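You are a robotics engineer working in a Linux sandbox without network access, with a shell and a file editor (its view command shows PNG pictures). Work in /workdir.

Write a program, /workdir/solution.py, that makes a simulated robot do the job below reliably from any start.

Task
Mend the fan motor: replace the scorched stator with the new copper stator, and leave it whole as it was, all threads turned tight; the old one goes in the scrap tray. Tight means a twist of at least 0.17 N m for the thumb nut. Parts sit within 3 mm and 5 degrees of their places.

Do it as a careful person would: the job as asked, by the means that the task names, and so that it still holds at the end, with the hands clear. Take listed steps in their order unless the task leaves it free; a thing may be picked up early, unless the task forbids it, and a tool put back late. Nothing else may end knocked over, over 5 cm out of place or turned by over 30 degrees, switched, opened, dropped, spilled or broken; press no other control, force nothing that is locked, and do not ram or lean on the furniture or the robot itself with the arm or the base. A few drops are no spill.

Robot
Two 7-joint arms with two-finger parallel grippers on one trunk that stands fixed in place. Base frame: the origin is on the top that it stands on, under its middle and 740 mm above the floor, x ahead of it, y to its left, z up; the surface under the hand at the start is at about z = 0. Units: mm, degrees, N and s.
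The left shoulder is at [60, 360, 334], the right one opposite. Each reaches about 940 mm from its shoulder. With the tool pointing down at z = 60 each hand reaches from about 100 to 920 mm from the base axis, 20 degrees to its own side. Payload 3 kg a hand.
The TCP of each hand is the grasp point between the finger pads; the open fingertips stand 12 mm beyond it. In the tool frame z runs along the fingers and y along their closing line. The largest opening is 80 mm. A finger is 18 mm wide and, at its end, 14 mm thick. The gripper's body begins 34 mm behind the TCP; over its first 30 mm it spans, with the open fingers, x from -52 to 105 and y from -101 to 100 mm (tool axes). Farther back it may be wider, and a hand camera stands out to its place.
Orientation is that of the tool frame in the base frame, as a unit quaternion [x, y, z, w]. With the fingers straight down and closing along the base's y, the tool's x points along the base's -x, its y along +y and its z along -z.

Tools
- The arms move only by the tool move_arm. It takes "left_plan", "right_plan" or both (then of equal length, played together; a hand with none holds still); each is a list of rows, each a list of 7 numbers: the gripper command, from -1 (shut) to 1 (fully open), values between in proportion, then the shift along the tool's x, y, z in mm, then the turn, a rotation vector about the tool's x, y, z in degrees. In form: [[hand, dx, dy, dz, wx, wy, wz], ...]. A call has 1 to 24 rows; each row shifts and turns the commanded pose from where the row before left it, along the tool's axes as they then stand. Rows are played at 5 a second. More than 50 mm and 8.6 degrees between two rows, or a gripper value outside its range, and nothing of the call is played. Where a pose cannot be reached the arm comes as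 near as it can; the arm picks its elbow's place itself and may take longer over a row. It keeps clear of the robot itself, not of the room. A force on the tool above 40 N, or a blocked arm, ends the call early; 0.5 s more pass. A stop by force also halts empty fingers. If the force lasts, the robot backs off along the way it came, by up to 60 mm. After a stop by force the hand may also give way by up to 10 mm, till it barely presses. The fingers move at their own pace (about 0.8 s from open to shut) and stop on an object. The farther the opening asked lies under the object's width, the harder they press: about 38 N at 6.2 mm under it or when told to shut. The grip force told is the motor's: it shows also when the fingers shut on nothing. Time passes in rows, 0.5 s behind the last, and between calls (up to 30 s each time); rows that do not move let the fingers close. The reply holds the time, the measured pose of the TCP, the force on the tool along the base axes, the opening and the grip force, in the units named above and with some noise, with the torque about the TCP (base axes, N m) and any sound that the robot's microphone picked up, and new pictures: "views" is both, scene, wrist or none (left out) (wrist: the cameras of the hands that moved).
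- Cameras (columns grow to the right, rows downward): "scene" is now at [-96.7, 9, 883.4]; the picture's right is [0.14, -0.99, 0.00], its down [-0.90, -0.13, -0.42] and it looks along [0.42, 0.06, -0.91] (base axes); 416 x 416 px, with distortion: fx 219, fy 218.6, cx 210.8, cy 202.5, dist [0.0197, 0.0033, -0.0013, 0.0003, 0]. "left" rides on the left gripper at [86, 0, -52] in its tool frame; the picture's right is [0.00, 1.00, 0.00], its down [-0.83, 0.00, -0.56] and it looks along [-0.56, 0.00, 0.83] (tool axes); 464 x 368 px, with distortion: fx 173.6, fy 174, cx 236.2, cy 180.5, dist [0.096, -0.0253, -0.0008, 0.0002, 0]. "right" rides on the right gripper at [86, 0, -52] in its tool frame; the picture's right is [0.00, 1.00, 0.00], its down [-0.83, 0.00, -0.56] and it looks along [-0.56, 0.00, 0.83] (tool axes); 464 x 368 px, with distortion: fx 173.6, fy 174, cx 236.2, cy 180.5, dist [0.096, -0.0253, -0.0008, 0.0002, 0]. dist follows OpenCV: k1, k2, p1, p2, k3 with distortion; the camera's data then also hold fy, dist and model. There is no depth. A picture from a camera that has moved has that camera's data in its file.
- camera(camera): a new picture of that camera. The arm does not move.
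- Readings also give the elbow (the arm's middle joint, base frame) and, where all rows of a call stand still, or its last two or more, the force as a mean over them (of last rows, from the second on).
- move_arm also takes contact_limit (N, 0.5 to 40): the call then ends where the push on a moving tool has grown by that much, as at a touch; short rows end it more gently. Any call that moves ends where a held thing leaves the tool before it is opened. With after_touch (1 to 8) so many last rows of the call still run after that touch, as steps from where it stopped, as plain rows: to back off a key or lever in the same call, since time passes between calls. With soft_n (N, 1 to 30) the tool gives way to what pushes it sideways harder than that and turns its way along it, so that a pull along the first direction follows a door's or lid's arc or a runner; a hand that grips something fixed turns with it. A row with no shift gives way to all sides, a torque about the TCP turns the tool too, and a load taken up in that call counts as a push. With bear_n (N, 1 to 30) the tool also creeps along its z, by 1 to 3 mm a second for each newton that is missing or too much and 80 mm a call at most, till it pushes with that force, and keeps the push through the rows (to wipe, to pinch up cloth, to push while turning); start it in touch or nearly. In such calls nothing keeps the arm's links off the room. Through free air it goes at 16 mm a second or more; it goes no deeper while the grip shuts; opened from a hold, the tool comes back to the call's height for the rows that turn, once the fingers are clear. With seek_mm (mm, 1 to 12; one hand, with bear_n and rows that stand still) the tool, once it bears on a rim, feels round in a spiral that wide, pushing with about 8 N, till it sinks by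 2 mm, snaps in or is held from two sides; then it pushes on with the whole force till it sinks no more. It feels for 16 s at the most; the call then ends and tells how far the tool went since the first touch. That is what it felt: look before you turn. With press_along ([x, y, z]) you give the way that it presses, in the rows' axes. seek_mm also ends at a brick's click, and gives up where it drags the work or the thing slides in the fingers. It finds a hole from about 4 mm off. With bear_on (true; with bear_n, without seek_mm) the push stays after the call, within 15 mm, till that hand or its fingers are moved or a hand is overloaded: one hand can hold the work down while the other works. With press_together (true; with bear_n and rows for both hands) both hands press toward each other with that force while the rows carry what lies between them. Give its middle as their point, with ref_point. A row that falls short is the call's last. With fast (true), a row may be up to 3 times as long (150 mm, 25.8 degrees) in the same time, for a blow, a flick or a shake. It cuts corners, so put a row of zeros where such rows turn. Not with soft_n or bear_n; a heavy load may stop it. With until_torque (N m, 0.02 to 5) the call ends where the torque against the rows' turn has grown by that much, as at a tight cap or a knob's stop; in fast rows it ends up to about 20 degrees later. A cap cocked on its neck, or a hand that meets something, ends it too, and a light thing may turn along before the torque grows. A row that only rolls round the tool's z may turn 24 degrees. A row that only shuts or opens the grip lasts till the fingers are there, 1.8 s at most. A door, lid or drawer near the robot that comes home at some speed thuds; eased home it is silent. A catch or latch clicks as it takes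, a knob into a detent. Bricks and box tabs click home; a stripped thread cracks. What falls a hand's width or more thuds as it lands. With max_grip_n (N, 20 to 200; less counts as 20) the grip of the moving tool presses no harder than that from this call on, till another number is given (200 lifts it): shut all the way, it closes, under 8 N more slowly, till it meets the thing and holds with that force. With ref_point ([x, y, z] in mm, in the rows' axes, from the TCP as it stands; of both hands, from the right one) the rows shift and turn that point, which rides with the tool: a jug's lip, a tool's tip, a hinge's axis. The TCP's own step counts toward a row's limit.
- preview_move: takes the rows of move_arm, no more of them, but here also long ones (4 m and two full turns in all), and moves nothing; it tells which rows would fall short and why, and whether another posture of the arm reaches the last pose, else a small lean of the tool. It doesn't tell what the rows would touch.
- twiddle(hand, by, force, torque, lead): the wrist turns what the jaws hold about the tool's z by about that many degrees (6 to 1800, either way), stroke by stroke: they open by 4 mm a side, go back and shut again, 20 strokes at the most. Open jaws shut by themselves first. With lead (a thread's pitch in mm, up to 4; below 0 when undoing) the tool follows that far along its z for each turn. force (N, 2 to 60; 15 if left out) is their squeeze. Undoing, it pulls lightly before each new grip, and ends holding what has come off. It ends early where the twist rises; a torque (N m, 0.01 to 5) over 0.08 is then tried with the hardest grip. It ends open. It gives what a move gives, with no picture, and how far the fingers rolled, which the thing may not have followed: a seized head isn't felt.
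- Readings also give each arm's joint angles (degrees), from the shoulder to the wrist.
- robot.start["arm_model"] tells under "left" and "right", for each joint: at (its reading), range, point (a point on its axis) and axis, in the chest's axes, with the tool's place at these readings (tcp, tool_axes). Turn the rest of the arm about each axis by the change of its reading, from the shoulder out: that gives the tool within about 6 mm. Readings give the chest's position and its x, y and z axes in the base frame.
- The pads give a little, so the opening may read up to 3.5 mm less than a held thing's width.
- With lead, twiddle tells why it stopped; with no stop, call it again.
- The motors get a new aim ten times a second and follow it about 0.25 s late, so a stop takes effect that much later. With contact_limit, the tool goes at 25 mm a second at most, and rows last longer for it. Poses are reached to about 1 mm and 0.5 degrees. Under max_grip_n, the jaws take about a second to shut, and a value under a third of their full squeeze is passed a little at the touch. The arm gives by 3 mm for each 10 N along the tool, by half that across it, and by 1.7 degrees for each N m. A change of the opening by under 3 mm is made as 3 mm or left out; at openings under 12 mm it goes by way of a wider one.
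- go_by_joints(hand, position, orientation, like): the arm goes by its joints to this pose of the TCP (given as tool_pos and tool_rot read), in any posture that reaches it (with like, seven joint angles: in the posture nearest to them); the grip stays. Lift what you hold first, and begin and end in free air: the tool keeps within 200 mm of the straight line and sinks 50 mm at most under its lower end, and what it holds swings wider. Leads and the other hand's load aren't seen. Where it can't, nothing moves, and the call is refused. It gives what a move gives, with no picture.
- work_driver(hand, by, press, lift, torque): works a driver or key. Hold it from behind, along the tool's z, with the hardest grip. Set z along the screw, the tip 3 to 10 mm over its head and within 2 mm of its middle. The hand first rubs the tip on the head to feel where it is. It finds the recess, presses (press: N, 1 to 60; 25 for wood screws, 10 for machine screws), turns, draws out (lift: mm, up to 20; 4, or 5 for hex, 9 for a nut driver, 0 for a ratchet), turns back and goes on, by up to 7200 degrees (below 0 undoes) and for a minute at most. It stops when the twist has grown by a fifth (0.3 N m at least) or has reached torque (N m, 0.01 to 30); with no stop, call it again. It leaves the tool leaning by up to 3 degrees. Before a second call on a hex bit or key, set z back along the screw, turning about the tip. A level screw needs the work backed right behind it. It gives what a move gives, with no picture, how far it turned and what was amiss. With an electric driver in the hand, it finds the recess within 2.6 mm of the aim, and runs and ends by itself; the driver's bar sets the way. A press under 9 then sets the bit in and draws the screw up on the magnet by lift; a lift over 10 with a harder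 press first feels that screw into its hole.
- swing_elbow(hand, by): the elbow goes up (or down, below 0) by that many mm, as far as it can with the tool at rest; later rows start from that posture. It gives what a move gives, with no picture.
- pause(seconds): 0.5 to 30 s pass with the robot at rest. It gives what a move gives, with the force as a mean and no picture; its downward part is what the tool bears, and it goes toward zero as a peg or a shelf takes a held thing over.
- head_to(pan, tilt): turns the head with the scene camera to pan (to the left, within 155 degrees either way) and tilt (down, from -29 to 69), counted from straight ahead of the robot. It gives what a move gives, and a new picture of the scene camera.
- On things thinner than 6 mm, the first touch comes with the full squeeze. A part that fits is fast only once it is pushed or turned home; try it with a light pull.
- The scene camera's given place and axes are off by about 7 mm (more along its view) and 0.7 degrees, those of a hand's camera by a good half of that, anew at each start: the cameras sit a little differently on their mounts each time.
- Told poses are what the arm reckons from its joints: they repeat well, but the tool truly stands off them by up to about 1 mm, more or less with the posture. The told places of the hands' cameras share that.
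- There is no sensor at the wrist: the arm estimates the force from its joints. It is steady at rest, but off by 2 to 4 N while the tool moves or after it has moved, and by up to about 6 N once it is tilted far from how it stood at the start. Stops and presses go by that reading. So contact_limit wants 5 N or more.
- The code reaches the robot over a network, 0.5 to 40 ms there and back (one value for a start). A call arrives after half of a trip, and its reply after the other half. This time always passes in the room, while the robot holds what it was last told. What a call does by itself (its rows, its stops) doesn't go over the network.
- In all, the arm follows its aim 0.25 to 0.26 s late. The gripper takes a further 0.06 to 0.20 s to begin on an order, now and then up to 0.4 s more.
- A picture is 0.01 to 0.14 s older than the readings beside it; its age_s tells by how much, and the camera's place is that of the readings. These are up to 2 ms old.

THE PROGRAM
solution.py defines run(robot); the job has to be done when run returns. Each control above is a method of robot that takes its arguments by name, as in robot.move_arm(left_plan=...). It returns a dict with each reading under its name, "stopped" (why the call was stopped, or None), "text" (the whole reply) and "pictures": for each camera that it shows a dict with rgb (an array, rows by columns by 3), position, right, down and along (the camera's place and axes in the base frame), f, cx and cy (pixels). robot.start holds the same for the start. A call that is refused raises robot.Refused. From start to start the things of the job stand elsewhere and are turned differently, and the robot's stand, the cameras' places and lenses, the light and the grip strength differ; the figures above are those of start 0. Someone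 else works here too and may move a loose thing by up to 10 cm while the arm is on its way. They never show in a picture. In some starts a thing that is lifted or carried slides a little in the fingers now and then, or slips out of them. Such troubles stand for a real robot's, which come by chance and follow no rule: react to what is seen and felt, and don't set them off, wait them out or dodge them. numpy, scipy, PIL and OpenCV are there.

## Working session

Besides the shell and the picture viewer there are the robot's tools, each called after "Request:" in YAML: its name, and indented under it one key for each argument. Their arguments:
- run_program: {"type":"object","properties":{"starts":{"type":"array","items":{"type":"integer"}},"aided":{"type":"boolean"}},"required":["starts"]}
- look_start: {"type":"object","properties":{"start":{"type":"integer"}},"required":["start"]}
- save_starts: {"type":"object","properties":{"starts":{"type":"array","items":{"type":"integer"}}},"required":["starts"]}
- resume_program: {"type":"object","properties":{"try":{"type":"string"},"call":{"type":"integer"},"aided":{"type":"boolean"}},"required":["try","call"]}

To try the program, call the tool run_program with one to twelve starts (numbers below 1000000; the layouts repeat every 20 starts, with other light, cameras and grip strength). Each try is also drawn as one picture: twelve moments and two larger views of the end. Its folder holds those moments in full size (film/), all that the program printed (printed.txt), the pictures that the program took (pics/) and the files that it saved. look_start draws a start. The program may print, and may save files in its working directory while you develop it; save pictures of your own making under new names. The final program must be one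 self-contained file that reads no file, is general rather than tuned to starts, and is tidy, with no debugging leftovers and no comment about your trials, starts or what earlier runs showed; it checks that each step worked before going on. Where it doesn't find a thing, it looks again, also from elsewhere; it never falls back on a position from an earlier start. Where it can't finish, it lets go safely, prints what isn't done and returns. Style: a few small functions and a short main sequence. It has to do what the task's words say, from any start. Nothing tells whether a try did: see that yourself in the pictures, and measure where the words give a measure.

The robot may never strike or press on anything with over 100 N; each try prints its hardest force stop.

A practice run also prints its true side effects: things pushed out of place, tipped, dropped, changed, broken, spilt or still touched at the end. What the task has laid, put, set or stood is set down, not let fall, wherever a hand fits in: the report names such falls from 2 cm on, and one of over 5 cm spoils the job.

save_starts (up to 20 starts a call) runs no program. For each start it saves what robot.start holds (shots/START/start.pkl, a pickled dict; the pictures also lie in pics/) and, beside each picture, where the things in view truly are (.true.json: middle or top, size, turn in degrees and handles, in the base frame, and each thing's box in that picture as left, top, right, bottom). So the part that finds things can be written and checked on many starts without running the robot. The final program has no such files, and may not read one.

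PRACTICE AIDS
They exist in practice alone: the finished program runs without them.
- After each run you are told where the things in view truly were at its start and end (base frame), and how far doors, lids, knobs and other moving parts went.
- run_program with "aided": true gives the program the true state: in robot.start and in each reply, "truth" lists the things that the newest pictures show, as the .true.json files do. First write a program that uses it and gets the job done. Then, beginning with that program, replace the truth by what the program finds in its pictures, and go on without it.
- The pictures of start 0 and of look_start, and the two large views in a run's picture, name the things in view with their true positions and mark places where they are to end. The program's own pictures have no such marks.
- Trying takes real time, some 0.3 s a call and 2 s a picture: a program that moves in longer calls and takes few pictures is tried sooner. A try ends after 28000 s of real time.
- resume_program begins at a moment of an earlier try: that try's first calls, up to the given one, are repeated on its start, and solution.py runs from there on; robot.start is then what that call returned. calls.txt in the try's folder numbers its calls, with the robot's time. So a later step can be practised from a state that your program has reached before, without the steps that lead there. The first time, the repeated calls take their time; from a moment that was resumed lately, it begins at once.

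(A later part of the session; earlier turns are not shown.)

Request:
run_program:
  starts: [0,6,8,10,11,12,16,19]
  aided: true

```text
start 0: the program ran to its end; ended at 267 s after 121 calls; force stops 0; side effects: none; picture: runs/030_start0/film.png
truly, at the start (base frame, mm): motor base middle [255.0, 141.0, 52.0], turned -132.0 degrees; copper stator middle [314.0, -30.0, 20.0], turned 19.0 degrees; bearing bracket middle [255.0, 141.0, 82.0], turned -132.0 degrees; thumb nut middle [287.0, 176.0, 101.0], turned -132.0 degrees; thumb nut middle [223.0, 105.0, 101.0], turned -132.0 degrees; scorched stator middle [255.0, 141.0, 47.0], turned -132.0 degrees; scrap top [290.0, -170.0, 4.0], turned -90.0 degrees; fan motor leaflet middle [558.0, 180.0, 133.0], turned -100.0 degrees; rotor block middle [360.0, 270.0, 10.0], turned -90.0 degrees; scrap tray middle [290.0, -170.0, 11.0], turned -90.0 degrees
truly, at the end (base frame, mm): motor base middle [255.0, 141.0, 52.0], turned -132.0 degrees; copper stator middle [314.0, -30.0, 20.0], turned 19.0 degrees; rotor middle [255.0, 141.0, 71.0], turned -132.0 degrees; bearing bracket middle [255.0, 141.0, 82.0], turned -132.0 degrees; thumb nut middle [287.0, 176.0, 101.0], turned -132.0 degrees; thumb nut middle [223.0, 105.0, 101.0], turned -132.0 degrees; scorched stator middle [255.0, 141.0, 47.0], turned -132.0 degrees; scrap top [290.0, -170.0, 4.0], turned -90.0 degrees
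Trying again: the new stator is not where it was.
Trying again: the right hand fell short of [ 293. -224.   70.  180.    0.   -0.].
Trying again: the right hand fell short of [ 292. -224.  160.  180.    0.   -0.].
Trying again: the right hand fell short of [ 293. -224.  160.  180.    0.   -0.].
Trying again: the right hand fell short of [ 293. -224.  160.  180.    0.   -0.].
Trying again: the right hand fell short of [ 293. -224.  160.  180.    0.   -0.].
Trying again: the right hand fell short of [ 293. -224.  160.  180.    0.   -0.].
Trying again: the right hand fell short of [ 293. -224.  160.  180.    0.   -0.].
Trying again: the right hand fell short of [ 293. -224.  160.  180.    0.   -0.].
Giving up: the right hand fell short of [ 293. -224.  160.  180.    0.   -0.]. Not done: take a thumb nut off; take a thumb nut off; take the bracket off; stand the rotor in its block; scrap the scorched stator; fit the new stator; fit the rotor; fit the collar; fit the bracket; screw a thumb nut on tight; screw a thumb nut on tight.

start 6: the program ran to its end; ended at 1396 s after 588 calls; force stops 0; side effects: none; picture: runs/030_start6/film.png
truly, at the start (base frame, mm): motor base middle [321.0, 120.0, 52.0], turned -59.0 degrees; copper stator middle [328.0, -43.0, 20.0], turned 142.0 degrees; bearing bracket middle [321.0, 120.0, 82.0], turned -59.0 degrees; scorched stator middle [321.0, 120.0, 47.0], turned -59.0 degrees; scrap top [290.0, -170.0, 4.0], turned -90.0 degrees; fan motor leaflet middle [579.0, 121.0, 133.0], turned -90.0 degrees; rotor block middle [360.0, 270.0, 10.0], turned -90.0 degrees
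truly, at the end (base frame, mm): motor base middle [321.0, 121.0, 52.0], turned -59.0 degrees; copper stator middle [328.0, -43.0, 20.0], turned 142.0 degrees; rotor middle [321.0, 121.0, 71.0], turned -59.0 degrees; thrust collar middle [322.0, 121.0, 82.0], turned -58.0 degrees; bearing bracket middle [139.0, 141.0, 25.0], turned -135.0 degrees; thumb nut middle [196.0, 41.0, 7.0], turned 111.0 degrees; thumb nut middle [240.0, -12.0, 7.0], turned -150.0 degrees; scorched stator middle [321.0, 121.0, 47.0], turned -59.0 degrees; scrap top [290.0, -170.0, 4.0], turned -90.0 degrees
Trying again: the thumb nut slipped out of the fingers.
Trying again: the right hand fell short of [132. 182. 150. 124.   0.   0.].
Trying again: the right hand fell short of [115. 185. 150. 244.   0.   0.].
Trying again: the rotor slipped out of the fingers.
Trying again: I cannot get at the collar.
Trying again: I cannot get at the collar.
Trying again: I cannot get at the collar.
Trying again: I cannot get at the collar.
Trying again: I cannot get at the collar.
Trying again: I cannot get at the collar.
Giving up: I cannot get at the collar. Not done: stand the rotor in its block; scrap the scorched stator; fit the new stator; fit the rotor; fit the collar; fit the bracket; screw a thumb nut on tight; screw a thumb nut on tight.

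start 8: the program ran to its end; ended at 1890 s after 933 calls; force stops 0; side effects: none; picture: runs/030_start8/film.png
truly, at the start (base frame, mm): motor base middle [180.0, 77.0, 52.0], turned -97.0 degrees; copper stator middle [393.0, -25.0, 20.0], turned 146.0 degrees; bearing bracket middle [180.0, 77.0, 82.0], turned -97.0 degrees; thumb nut middle [186.0, 125.0, 101.0], turned -97.0 degrees; thumb nut middle [174.0, 30.0, 101.0], turned -97.0 degrees; scorched stator middle [180.0, 77.0, 47.0], turned -97.0 degrees; scrap top [261.0, -87.0, 4.0], turned -23.0 degrees; fan motor leaflet middle [623.0, -6.0, 133.0], turned -93.0 degrees; rotor block middle [360.0, 270.0, 10.0], turned -90.0 degrees; scrap tray middle [261.0, -87.0, 11.0], turned -23.0 degrees
truly, at the end (base frame, mm): motor base middle [183.0, 78.0, 52.0], turned -96.0 degrees; copper stator middle [184.0, 77.0, 47.0], turned 174.0 degrees; rotor middle [183.0, 78.0, 71.0], turned 100.0 degrees; bearing bracket middle [184.0, 78.0, 82.0], turned -96.0 degrees; thumb nut middle [188.0, 125.0, 101.0], turned 19.0 degrees; thumb nut middle [178.0, 30.0, 101.0], turned 109.0 degrees; scorched stator middle [262.0, -81.0, 24.0], turned 127.0 degrees; scrap top [261.0, -80.0, 4.0], turned -23.0 degrees
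Trying again: the thumb nut slipped out of the fingers.
Trying again: I cannot get at the thumb nut.
Trying again: I cannot get at the thumb nut.
Trying again: the bracket slipped out of the fingers.
Trying again: the scorched stator slipped out of the fingers.
Trying again: the rotor slipped out of the fingers.

start 10: the program ran to its end; ended at 1378 s after 585 calls; force stops 0; side effects: none; picture: runs/030_start10/film.png
truly, at the start (base frame, mm): motor base middle [166.0, 67.0, 52.0], turned -113.0 degrees; copper stator middle [324.0, 26.0, 20.0], turned -29.0 degrees; bearing bracket middle [166.0, 67.0, 82.0], turned -113.0 degrees; thumb nut middle [185.0, 111.0, 101.0], turned -113.0 degrees; thumb nut middle [147.0, 22.0, 101.0], turned -113.0 degrees; scorched stator middle [166.0, 67.0, 47.0], turned -113.0 degrees; scrap top [290.0, -170.0, 4.0], turned -90.0 degrees; fan motor leaflet middle [542.0, 160.0, 133.0], turned -100.0 degrees; scrap tray middle [290.0, -170.0, 11.0], turned -90.0 degrees; rotor block middle [360.0, 270.0, 10.0], turned -90.0 degrees; primary coil middle [340.0, -405.0, 14.0], turned -90.0 degrees
truly, at the end (base frame, mm): motor base middle [167.0, 66.0, 52.0], turned -113.0 degrees; copper stator middle [323.0, 26.0, 20.0], turned -29.0 degrees; rotor middle [270.0, 96.0, 22.0], turned -76.0 degrees; thrust collar middle [307.0, 105.0, 21.0], turned -73.0 degrees; bearing bracket middle [451.0, -162.0, 25.0], turned -120.0 degrees; thumb nut middle [328.0, 113.0, 7.0], turned -112.0 degrees; thumb nut middle [280.0, -39.0, 7.0], turned -85.0 degrees; scorched stator middle [167.0, 66.0, 47.0], turned -113.0 degrees; scrap top [290.0, -170.0, 4.0], turned -90.0 degrees
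Trying again: the thumb nut slipped out of the fingers.
Trying again: the bracket slipped out of the fingers.
Trying again: I cannot get at the thumb nut.
Trying again: the rotor slipped out of the fingers.
Trying again: the right hand fell short of [414. 392. 150.  16.   0.   0.].
Trying again: the right hand fell short of [498. 328. 150. -14.   0.   0.].
Trying again: the right hand fell short of [297. 416. 150.  28.   0.   0.].
Trying again: I cannot get at the collar.
Trying again: I cannot get at the collar.
Trying again: I cannot get at the collar.
Giving up: I cannot get at the collar. Not done: stand the rotor in its block; scrap the scorched stator; fit the new stator; fit the rotor; fit the collar; fit the bracket; screw a thumb nut on tight; screw a thumb nut on tight.

start 11: the program ran to its end; ended at 1645 s after 789 calls; force stops 0; side effects: mo scrap was pushed out of place; picture: runs/030_start11/film.png
truly, at the start (base frame, mm): motor base middle [310.0, 105.0, 52.0], turned -103.0 degrees; copper stator middle [184.0, -38.0, 20.0], turned 23.0 degrees; bearing bracket middle [310.0, 105.0, 82.0], turned -103.0 degrees; thumb nut middle [321.0, 152.0, 101.0], turned -103.0 degrees; thumb nut middle [300.0, 58.0, 101.0], turned -103.0 degrees; scorched stator middle [310.0, 105.0, 47.0], turned -103.0 degrees; scrap top [153.0, 123.0, 4.0], turned 8.0 degrees; fan motor leaflet middle [529.0, 166.0, 133.0], turned -93.0 degrees; rotor block middle [310.0, 320.0, 10.0], turned -90.0 degrees
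truly, at the end (base frame, mm): motor base middle [310.0, 104.0, 52.0], turned -104.0 degrees; copper stator middle [310.0, 105.0, 47.0], turned -104.0 degrees; rotor middle [217.0, 201.0, 22.0], turned -24.0 degrees; bearing bracket middle [420.0, -153.0, 25.0], turned -105.0 degrees; thumb nut middle [332.0, -72.0, 7.0], turned 75.0 degrees; thumb nut middle [269.0, -72.0, 7.0], turned -157.0 degrees; scorched stator middle [130.0, 169.0, 24.0], turned -21.0 degrees; scrap top [127.0, 168.0, 4.0], turned -111.0 degrees
Trying again: I cannot get at the thumb nut.
Trying again: the scorched stator slipped out of the fingers.
Trying again: the right hand was stopped: stopped in row 17 (right hand): the held thing left the tool; the commanded pose is now the measured one.
Trying again: the right hand fell short of [130. 194.  59.  84.  -0.   0.].
Trying again: the rotor slipped out of the fingers.
Trying again: I cannot get at the collar.
Trying again: I cannot get at the collar.
Trying again: I cannot get at the collar.
Trying again: I cannot get at the collar.
Trying again: I cannot get at the collar.
Trying again: I cannot get at the collar.
Giving up: I cannot get at the collar. Not done: fit the rotor; fit the collar; fit the bracket; screw a thumb nut on tight; screw a thumb nut on tight.

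start 12: the program ran to its end; ended at 1138 s after 571 calls; force stops 0; side effects: none; picture: runs/030_start12/film.png
truly, at the start (base frame, mm): motor base middle [357.0, 27.0, 52.0], turned -81.0 degrees; copper stator middle [137.0, 230.0, 20.0], turned -144.0 degrees; rotor middle [357.0, 27.0, 71.0], turned -81.0 degrees; bearing bracket middle [357.0, 27.0, 82.0], turned -81.0 degrees; thumb nut middle [350.0, 75.0, 101.0], turned -81.0 degrees; thumb nut middle [364.0, -20.0, 101.0], turned -81.0 degrees; scorched stator middle [357.0, 27.0, 47.0], turned -81.0 degrees; scrap top [290.0, -170.0, 4.0], turned -90.0 degrees; fan motor leaflet middle [614.0, 145.0, 133.0], turned -92.0 degrees; rotor block middle [360.0, 270.0, 10.0], turned -90.0 degrees; primary coil middle [340.0, -405.0, 14.0], turned -90.0 degrees; scrap tray middle [290.0, -170.0, 11.0], turned -90.0 degrees; fibre spacer middle [342.0, -498.0, 20.0], turned -90.0 degrees; iron yoke middle [430.0, -540.0, 12.0], turned -90.0 degrees; primary coil middle [250.0, -405.0, 14.0], turned -90.0 degrees
truly, at the end (base frame, mm): motor base middle [357.0, 28.0, 52.0], turned -82.0 degrees; copper stator middle [137.0, 230.0, 20.0], turned -144.0 degrees; rotor middle [360.0, 270.0, 55.0], turned -75.0 degrees; thrust collar middle [360.0, 270.0, 66.0], turned -75.0 degrees; bearing bracket middle [451.0, -141.0, 25.0], turned -120.0 degrees; thumb nut middle [212.0, 4.0, 7.0], turned 69.0 degrees; thumb nut middle [212.0, 72.0, 7.0], turned -157.0 degrees; scorched stator middle [291.0, -171.0, 24.0], turned -75.0 degrees; scrap top [290.0, -170.0, 4.0], turned -90.0 degrees
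Trying again: the thumb nut slipped out of the fingers.
Trying again: the bracket slipped out of the fingers.
Trying again: the right hand fell short of [143. 224.  77. 127.  -0.   0.].
Trying again: the right hand fell short of [143. 224.  77. 127.  -0.   0.].
Trying again: the right hand fell short of [143. 224.  77. 127.  -0.   0.].
Trying again: the right hand fell short of [143. 224.  77. 127.  -0.   0.].
Trying again: the right hand fell short of [143. 224.  77. 127.  -0.   0.].
Trying again: the right hand fell short of [143. 224.  77. 127.  -0.   0.].
Trying again: the right hand fell short of [143. 224.  77. 127.  -0.   0.].
Giving up: the right hand fell short of [143. 224.  77. 127.  -0.   0.]. Not done: fit the new stator; fit the rotor; fit the collar; fit the bracket; screw a thumb nut on tight; screw a thumb nut on tight.

start 16: the program ran to its end; ended at 2005 s after 897 calls; force stops 0; side effects: none; picture: runs/030_start16/film.png
truly, at the start (base frame, mm): motor base middle [372.0, 55.0, 52.0], turned -39.0 degrees; copper stator middle [136.0, 179.0, 20.0], turned 169.0 degrees; rotor middle [372.0, 55.0, 71.0], turned -39.0 degrees; bearing bracket middle [372.0, 55.0, 82.0], turned -39.0 degrees; thumb nut middle [335.0, 86.0, 101.0], turned -39.0 degrees; thumb nut middle [409.0, 25.0, 101.0], turned -39.0 degrees; scorched stator middle [372.0, 55.0, 47.0], turned -39.0 degrees; scrap top [186.0, 35.0, 4.0], turned 144.0 degrees; fan motor leaflet middle [602.0, 175.0, 133.0], turned -85.0 degrees; rotor block middle [360.0, 270.0, 10.0], turned -90.0 degrees; primary coil middle [340.0, -405.0, 14.0], turned -90.0 degrees; primary coil middle [250.0, -405.0, 14.0], turned -90.0 degrees
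truly, at the end (base frame, mm): motor base middle [371.0, 54.0, 52.0], turned -40.0 degrees; copper stator middle [371.0, 54.0, 47.0], turned 140.0 degrees; rotor middle [254.0, 210.0, 22.0], turned -85.0 degrees; thrust collar middle [243.0, 206.0, 23.0], turned -123.0 degrees; bearing bracket middle [485.0, -136.0, 25.0], turned 15.0 degrees; thumb nut middle [366.0, -137.0, 7.0], turned -136.0 degrees; thumb nut middle [428.0, 192.0, 7.0], turned 127.0 degrees; scorched stator middle [185.0, 34.0, 24.0], turned -36.0 degrees; scrap top [186.0, 35.0, 4.0], turned 144.0 degrees
Trying again: the bracket slipped out of the fingers.
Trying again: the new stator slipped out of the fingers.
Trying again: the rotor slipped out of the fingers.
Trying again: the fingers did not close on the rotor.
Trying again: the fingers did not close on the rotor.
Trying again: the fingers did not close on the rotor.
Trying again: the fingers did not close on the rotor.
Trying again: the fingers did not close on the rotor.
Trying again: the fingers did not close on the rotor.
Giving up: the fingers did not close on the rotor. Not done: fit the rotor; fit the collar; fit the bracket; screw a thumb nut on tight; screw a thumb nut on tight.

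start 19: the program ran to its end; ended at 704 s after 412 calls; force stops 0; side effects: none; picture: runs/030_start19/film.png
truly, at the start (base frame, mm): motor base middle [47.0, 167.0, 52.0], turned -19.0 degrees; copper stator middle [144.0, 1.0, 20.0], turned -136.0 degrees; bearing bracket middle [47.0, 167.0, 82.0], turned -19.0 degrees; thumb nut middle [2.0, 183.0, 101.0], turned -19.0 degrees; thumb nut middle [92.0, 152.0, 101.0], turned -19.0 degrees; scorched stator middle [47.0, 167.0, 47.0], turned -19.0 degrees; scrap top [240.0, -120.0, 4.0], turned -90.0 degrees; fan motor leaflet middle [502.0, 158.0, 133.0], turned -88.0 degrees; rotor block middle [310.0, 320.0, 10.0], turned -90.0 degrees
truly, at the end (base frame, mm): motor base middle [66.0, 132.0, 52.0], turned 2.0 degrees; copper stator middle [144.0, 1.0, 20.0], turned -136.0 degrees; rotor middle [67.0, 132.0, 71.0], turned 8.0 degrees; bearing bracket middle [66.0, 132.0, 83.0], turned 2.0 degrees; thumb nut middle [41.0, 121.0, 102.0], turned -142.0 degrees; thumb nut middle [114.0, 134.0, 101.0], turned 2.0 degrees; scorched stator middle [66.0, 132.0, 47.0], turned 2.0 degrees; scrap top [240.0, -120.0, 4.0], turned -90.0 degrees
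Trying again: the right hand fell short of [ 67. 132. 108. 121.   0.  -0.].
Trying again: the right hand fell short of [ 59. 141. 150. 121.  -1.  -0.].
Trying again: the thumb nut slipped out of the fingers.
Trying again: I cannot get at the thumb nut.
Trying again: the right hand fell short of [159. 178. 150.  10.   0.   0.].
Trying again: the right hand fell short of [184. 196. 150.  70.   0.   0.].
Trying again: the right hand fell short of [ 47. 172. 150.  70.   0.   0.].
Trying again: the right hand fell short of [133. 111. 150.  40.   0.   0.].
Trying again: the right hand fell short of [169. 193. 150. 130.   0.   0.].
Giving up: the right hand fell short of [140. 114. 150. 190.   0.   0.]. Not done: take a thumb nut off; take a thumb nut off; take the bracket off; stand the rotor in its block; scrap the scorched stator; fit the new stator; fit the rotor; fit the collar; fit the bracket; screw a thumb nut on tight; screw a thumb nut on tight.
```

```bash
cd /workdir && ls && wc -l src/*.py && cat src/a_shapes.py
```

```text
__pycache__
build.sh
dev
pics
runs
shots
solution.py
src
src_v023
src_v028
start0
truth.txt
  236 src/a_shapes.py
  302 src/b_vision.py
  160 src/c_hand.py
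  348 src/d_bench.py
  458 src/e_job.py
 1504 total
"""Mend the fan motor: take it apart, swap its stator and put it together again.

Lengths are in mm and angles in degrees. A pose is a 4 x 4 matrix; a stance is a hand's x, y, z, yaw,
pitch and roll. A hand's own frame has z up, away from the fingertips, and its camera on the -x side.
"""
from collections import namedtuple
from contextlib import suppress
from functools import cached_property, lru_cache
from itertools import product

import cv2
import numpy as np
from numpy.linalg import inv, norm
from scipy.ndimage import maximum_filter1d
from scipy.spatial.transform import Rotation


class Setback(Exception):
    """A step did not work; it may be tried again."""


# ------------------------------------------------------------------ geometry

def frame(x=0.0, y=0.0, z=0.0, yaw=0.0, pitch=0.0, roll=0.0):
    return rigid((x, y, z), Rotation.from_euler("ZYX", (yaw, pitch, roll), degrees=True).as_matrix())


def rigid(position, axes):
    pose = np.tile(np.eye(4), (*np.shape(axes)[:-2], 1, 1))
    pose[..., :3, 3], pose[..., :3, :3] = position, axes
    return pose


def nudge(step):
    """The pose that shifts by step[:3] and turns by the rotation vector step[3:]."""
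    return rigid(step[..., :3], Rotation.from_rotvec(step[..., 3:], degrees=True).as_matrix())


def as_step(pose):
    return np.r_[pose[:3, 3], Rotation.from_matrix(pose[:3, :3]).as_rotvec(degrees=True)]


def as_stance(pose, near_yaw=0.0):
    yaw, pitch, roll = Rotation.from_matrix(pose[:3, :3]).as_euler("ZYX", degrees=True)
    return np.r_[pose[:3, 3], near_yaw + wrap(yaw - near_yaw), pitch, roll]


def apply(pose, points):
    """The points as a pose places them; for a stack of poses, a stack of such points."""
    return points @ pose[..., :3, :3].swapaxes(-1, -2) + (pose[:, None, :3, 3] if pose.ndim > 2 else pose[:3, 3])


def tilt_of(pose):
    return np.degrees(np.arccos(np.clip(pose[..., 2, 2], -1, 1)))


def spun(pose, yaw):
    """The pose turned about the vertical through its origin."""
    return rigid(pose[:3, 3], frame(yaw=yaw)[:3, :3] @ pose[:3, :3])


def raised(stance, height):
    return stance + (0, 0, height, 0, 0, 0)


def wrap(angle, period=360.0):
    return (angle + period / 2) % period - period / 2


# A shape is a tuple of upright prisms with rounded corners. A "hole" is cut out of those before it,
# and a "blunt" prism takes up room but shows no sharp edges.
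Prism = namedtuple("Prism", "length width corner z0 z1 x y sort", defaults=(0.0, 0.0, "sharp"))


def disc(diameter, z0, z1, x=0.0, y=0.0, sort="sharp"):
    return Prism(diameter, diameter, diameter / 2, z0, z1, x, y, sort)


def outline(prism, spacing):
    """Points round a prism and their outward normals, seen from above."""
    a, b, r = prism.length / 2 - prism.corner, prism.width / 2 - prism.corner, prism.corner
    n = max(int(1.6 * r / spacing), 3 if a + b == 0 else int(r > 1))
    points, normals = [], []
    for k, (sx, sy) in enumerate(((1, 1), (-1, 1), (-1, -1), (1, -1))):
        turn = (k + (np.arange(n) + 0.5) / max(n, 1)) * np.pi / 2
        arc = np.c_[np.cos(turn), np.sin(turn)]
        start, side = np.array([sx * a, sy * b]), np.array([-(sx + sy) * a, (sx - sy) * b])
        out = np.array([sx - sy, sx + sy]) / 2
        m = int(norm(side) / spacing)
        points += [start + r * arc, start + r * out + np.outer((np.arange(m) + 0.5) / max(m, 1), side)]
        normals += [arc, np.tile(out, (m, 1))]
    return np.vstack(points) + (prism.x, prism.y), np.vstack(normals)


def inside(prism, points, grown=0.0):
    dx = np.abs(points[..., 0] - prism.x) - (prism.length / 2 - prism.corner)
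    dy = np.abs(points[..., 1] - prism.y) - (prism.width / 2 - prism.corner)
    within = np.maximum(dx, 0) ** 2 + np.maximum(dy, 0) ** 2 < (prism.corner + grown) ** 2
    return within & (points[..., 2] > prism.z0 - grown) & (points[..., 2] < prism.z1 + grown)


def filled(shape, points):
    solid = np.zeros(points.shape[:-1], bool)
    for prism in shape:
        solid = solid & ~inside(prism, points, 0.2) if prism.sort == "hole" else solid | inside(prism, points, -0.2)
    return solid


@lru_cache(maxsize=None)
def skin(shape, spacing=3.5):
    """Points all over the outside of a shape."""
    points, rise = [], min(10, 3 * spacing)
    for prism in shape:
        rim = outline(prism, spacing)[0]
        x, y = np.meshgrid(*(np.arange(low, high, spacing) for low, high in zip(rim.min(0), rim.max(0))))
        face = np.c_[x.ravel(), y.ravel(), np.full(x.size, (prism.z0 + prism.z1) / 2)]
        face = face[inside(prism, face), :2]
        layers = [(rim, z) for z in np.linspace(prism.z0, prism.z1, 2 + int((prism.z1 - prism.z0) / rise))]
        points += [np.c_[xy, np.full(len(xy), z)] for xy, z in layers + [(face, prism.z0), (face, prism.z1)]]
    points = np.vstack(points)
    return points[filled(shape, points[:, None] + list(product((-0.6, 0.6), repeat=3))).any(1)]


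def middle_of(shape):
    return np.array([0, 0, max(prism.z1 for prism in shape) / 2])


def edges(shape, eye, spacing):
    """Points and directions of a shape's rims, and of its sides as they stand out for an eye."""
    points, ways = [], []
    for prism in (prism for prism in shape if prism.sort != "blunt"):
        rim, normal = outline(prism, spacing)
        for z in (prism.z0, prism.z1):
            points.append(np.c_[rim, np.full(len(rim), z)])
            ways.append(np.c_[-normal[:, 1], normal[:, 0], np.zeros(len(rim))])
        rim, ahead = outline(prism, 0.5)[0], np.array([prism.x, prism.y]) - eye[:2]
        bearing = np.arctan2((rim - eye[:2]) @ (-ahead[1], ahead[0]), (rim - eye[:2]) @ ahead)
        z = np.arange(prism.z0 + spacing / 2, prism.z1 - 1, spacing)
        if prism.sort == "sharp" and np.ptp(bearing) < 2.5:
            for k in (bearing.argmin(), bearing.argmax()):
                points.append(np.c_[np.tile(rim[k], (len(z), 1)), z])
                ways.append(np.tile((0.0, 0.0, 1.0), (len(z), 1)))
    return np.vstack(points), np.vstack(ways)


# ------------------------------------------------------------------ the things of the job

# Each shape stands on z = 0 and looks the same when turned by its period (0: it is round). A grip is a pose
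# of the hand on it and the width that the jaws then read; pinches are further grips for when it has fallen.
# Rolled about its x it can rest at each of its tilts, and settles there if let go within its sway of them.
Kind = namedtuple("Kind", "shape colour period grip pinches tilts sway", defaults=(None, (), (0,), 0))
Grip = namedtuple("Grip", "pose width")
STUDS = (-48.0, 48.0)
NUT_SEAT, NUT_FREE = 94.2, 100.8  # the height of a thumb nut when it is tight, and when it leaves the thread
BASE = Kind((Prism(124, 92, 2, 0, 15.3), *(Prism(23, 18, 0.5, 15.3, 21, x) for x in (-44.5, 44.5)),
             Prism(66.8, 66.8, 1, 15.3, 40), Prism(57.6, 57.6, 0.5, 35, 40, sort="hole"),
             disc(47.5, 15.3, 35, sort="hole"), disc(20, 15.3, 24), disc(9, 15.3, 24, sort="hole"),
             *(disc(10.3, 21, 88, x) for x in STUDS), *(disc(6, 88, 104, x) for x in STUDS)),
            "blue", 180, Grip(frame(z=108), 26))
STATOR = Kind((disc(47, 0, 39.5, sort="blunt"), Prism(56, 56, 5.6, 9.2, 31.7)), "copper", 90,
              Grip(frame(-10, 0, 27), 56), tuple(Grip(frame(z=z), 56) for z in (20, 27)), (0, 90), 15)
SCORCHED = STATOR._replace(colour="black")
ROTOR = Kind((disc(7.5, 0, 19), disc(30.4, 19, 39.7), disc(13.5, 39.7, 59), disc(44, 50, 51.5), disc(7.5, 59, 106)),
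             "grey", 0, Grip(frame(z=86), 8), tuple(Grip(frame(z=z), 8) for z in (74, 86, 96)), (0, 78))
COLLAR = Kind((disc(17.5, 0, 10.5), disc(8.8, 0, 10.5, sort="hole")), "brass", 0,
              Grip(frame(z=13.5), 17.5), (Grip(frame(z=5), 17.5), Grip(frame(z=8), 17.5)), (0, 90), 24)
BRACKET = Kind((*(Prism(8, 19, 0.5, 0, 30, x) for x in (-29, 29)), Prism(120, 40, 8.3, 30, 36), disc(26, 36, 48.5),
                disc(10, 30, 48.5, sort="hole"), *(disc(7.6, 30, 36, x, sort="hole") for x in STUDS)), "grey", 180,
               Grip(frame(z=35.5), 40),
               (Grip(frame(z=46, yaw=90), 26), *(Grip(frame(x, 0, 12, yaw=90), 8) for x in (-29, 29))), (0, 90, 180), 6)
NUT = Kind((disc(16, 0, 5.2), disc(23.6, 5.2, 14.2), disc(6.5, 0, 14.2, sort="hole")), "brass", 0,
           Grip(frame(z=16), 23), (Grip(frame(z=8), 23), Grip(frame(z=11), 23)), (0, 54, 90, 180), 21)
BLOCK = Kind((Prism(70.2, 70.2, 3.5, 0, 20), disc(9.4, 2, 20, sort="hole")), "tan", 90, Grip(frame(z=18), 70))
TRAY = Kind((Prism(115, 115, 3, 0, 22), Prism(109, 109, 1, 4, 22, sort="hole")), "red", 90, Grip(frame(0, 56, 20), 3))
LEAFLET = Kind((Prism(420, 304, 1, -1, 0),), "cream", 360, tilts=(60.5,))


class Thing:
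    """A thing that rests on the table, or on a host (another thing or a hand) with which it moves."""

    def __init__(self, name, kind, host=None, local=np.eye(4)):
        self.name, self.kind, self.host, self.riders, self.lost = name, kind, None, [], False
        self.rest_on(host, local)

    def rest_on(self, host, local):
        if self.host:
            self.host.riders.remove(self)
        if host:
            host.riders.append(self)
        self.host, self.local = host, local

    def lose(self):
        """Notes that this thing, and what rode on it, has to be looked for."""
        for member in self.members():
            member.rest_on(None, member.pose)
            member.lost = True

    @property
    def pose(self):
        return self.host.pose @ self.local if self.host else self.local

    @property
    def root(self):
        return self.host.root if isinstance(self.host, Thing) else self

    @property
    def radius(self):
        return norm(skin(self.kind.shape)[:, :2], axis=1).max()

    @property
    def middle(self):
        return apply(self.pose, middle_of(self.kind.shape))

    def members(self):
        return [self] + [member for rider in self.riders for member in rider.members()]

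    def skin(self, spacing=3.5):
        return np.vstack([apply(member.pose, skin(member.kind.shape, spacing)) for member in self.members()])

    def grounded(self, pose):
        """The pose, raised or lowered till the thing rests on the table."""
        return frame(z=-apply(pose, skin(self.kind.shape))[:, 2].min()) @ pose

    def seen_edges(self, eye, spacing):
        """The edges of this thing and its riders that an eye sees, all in this thing's frame."""
        places = {member: inv(self.pose) @ member.pose for member in self.root.members()}
        found = [(places[member], *edges(member.kind.shape, apply(inv(places[member]), eye), spacing))
                 for member in self.members()]
        points = np.vstack([apply(place, points) for place, points, _ in found])
        ways = np.vstack([ways @ place[:3, :3].T for place, _, ways in found])
        for steps in (np.r_[1.0, 2.0, 4.0], np.r_[3.0, 5:12, 12:100:2.5]):
            sight = (eye - points) / norm(eye - points, axis=1, keepdims=True)
            rays = points[:, None] + sight[:, None] * steps[:, None]
            hidden = [filled(member.kind.shape, apply(inv(place), rays)).any(1) for member, place in places.items()]
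            points, ways = points[~np.any(hidden, axis=0)], ways[~np.any(hidden, axis=0)]
        return points, ways
```

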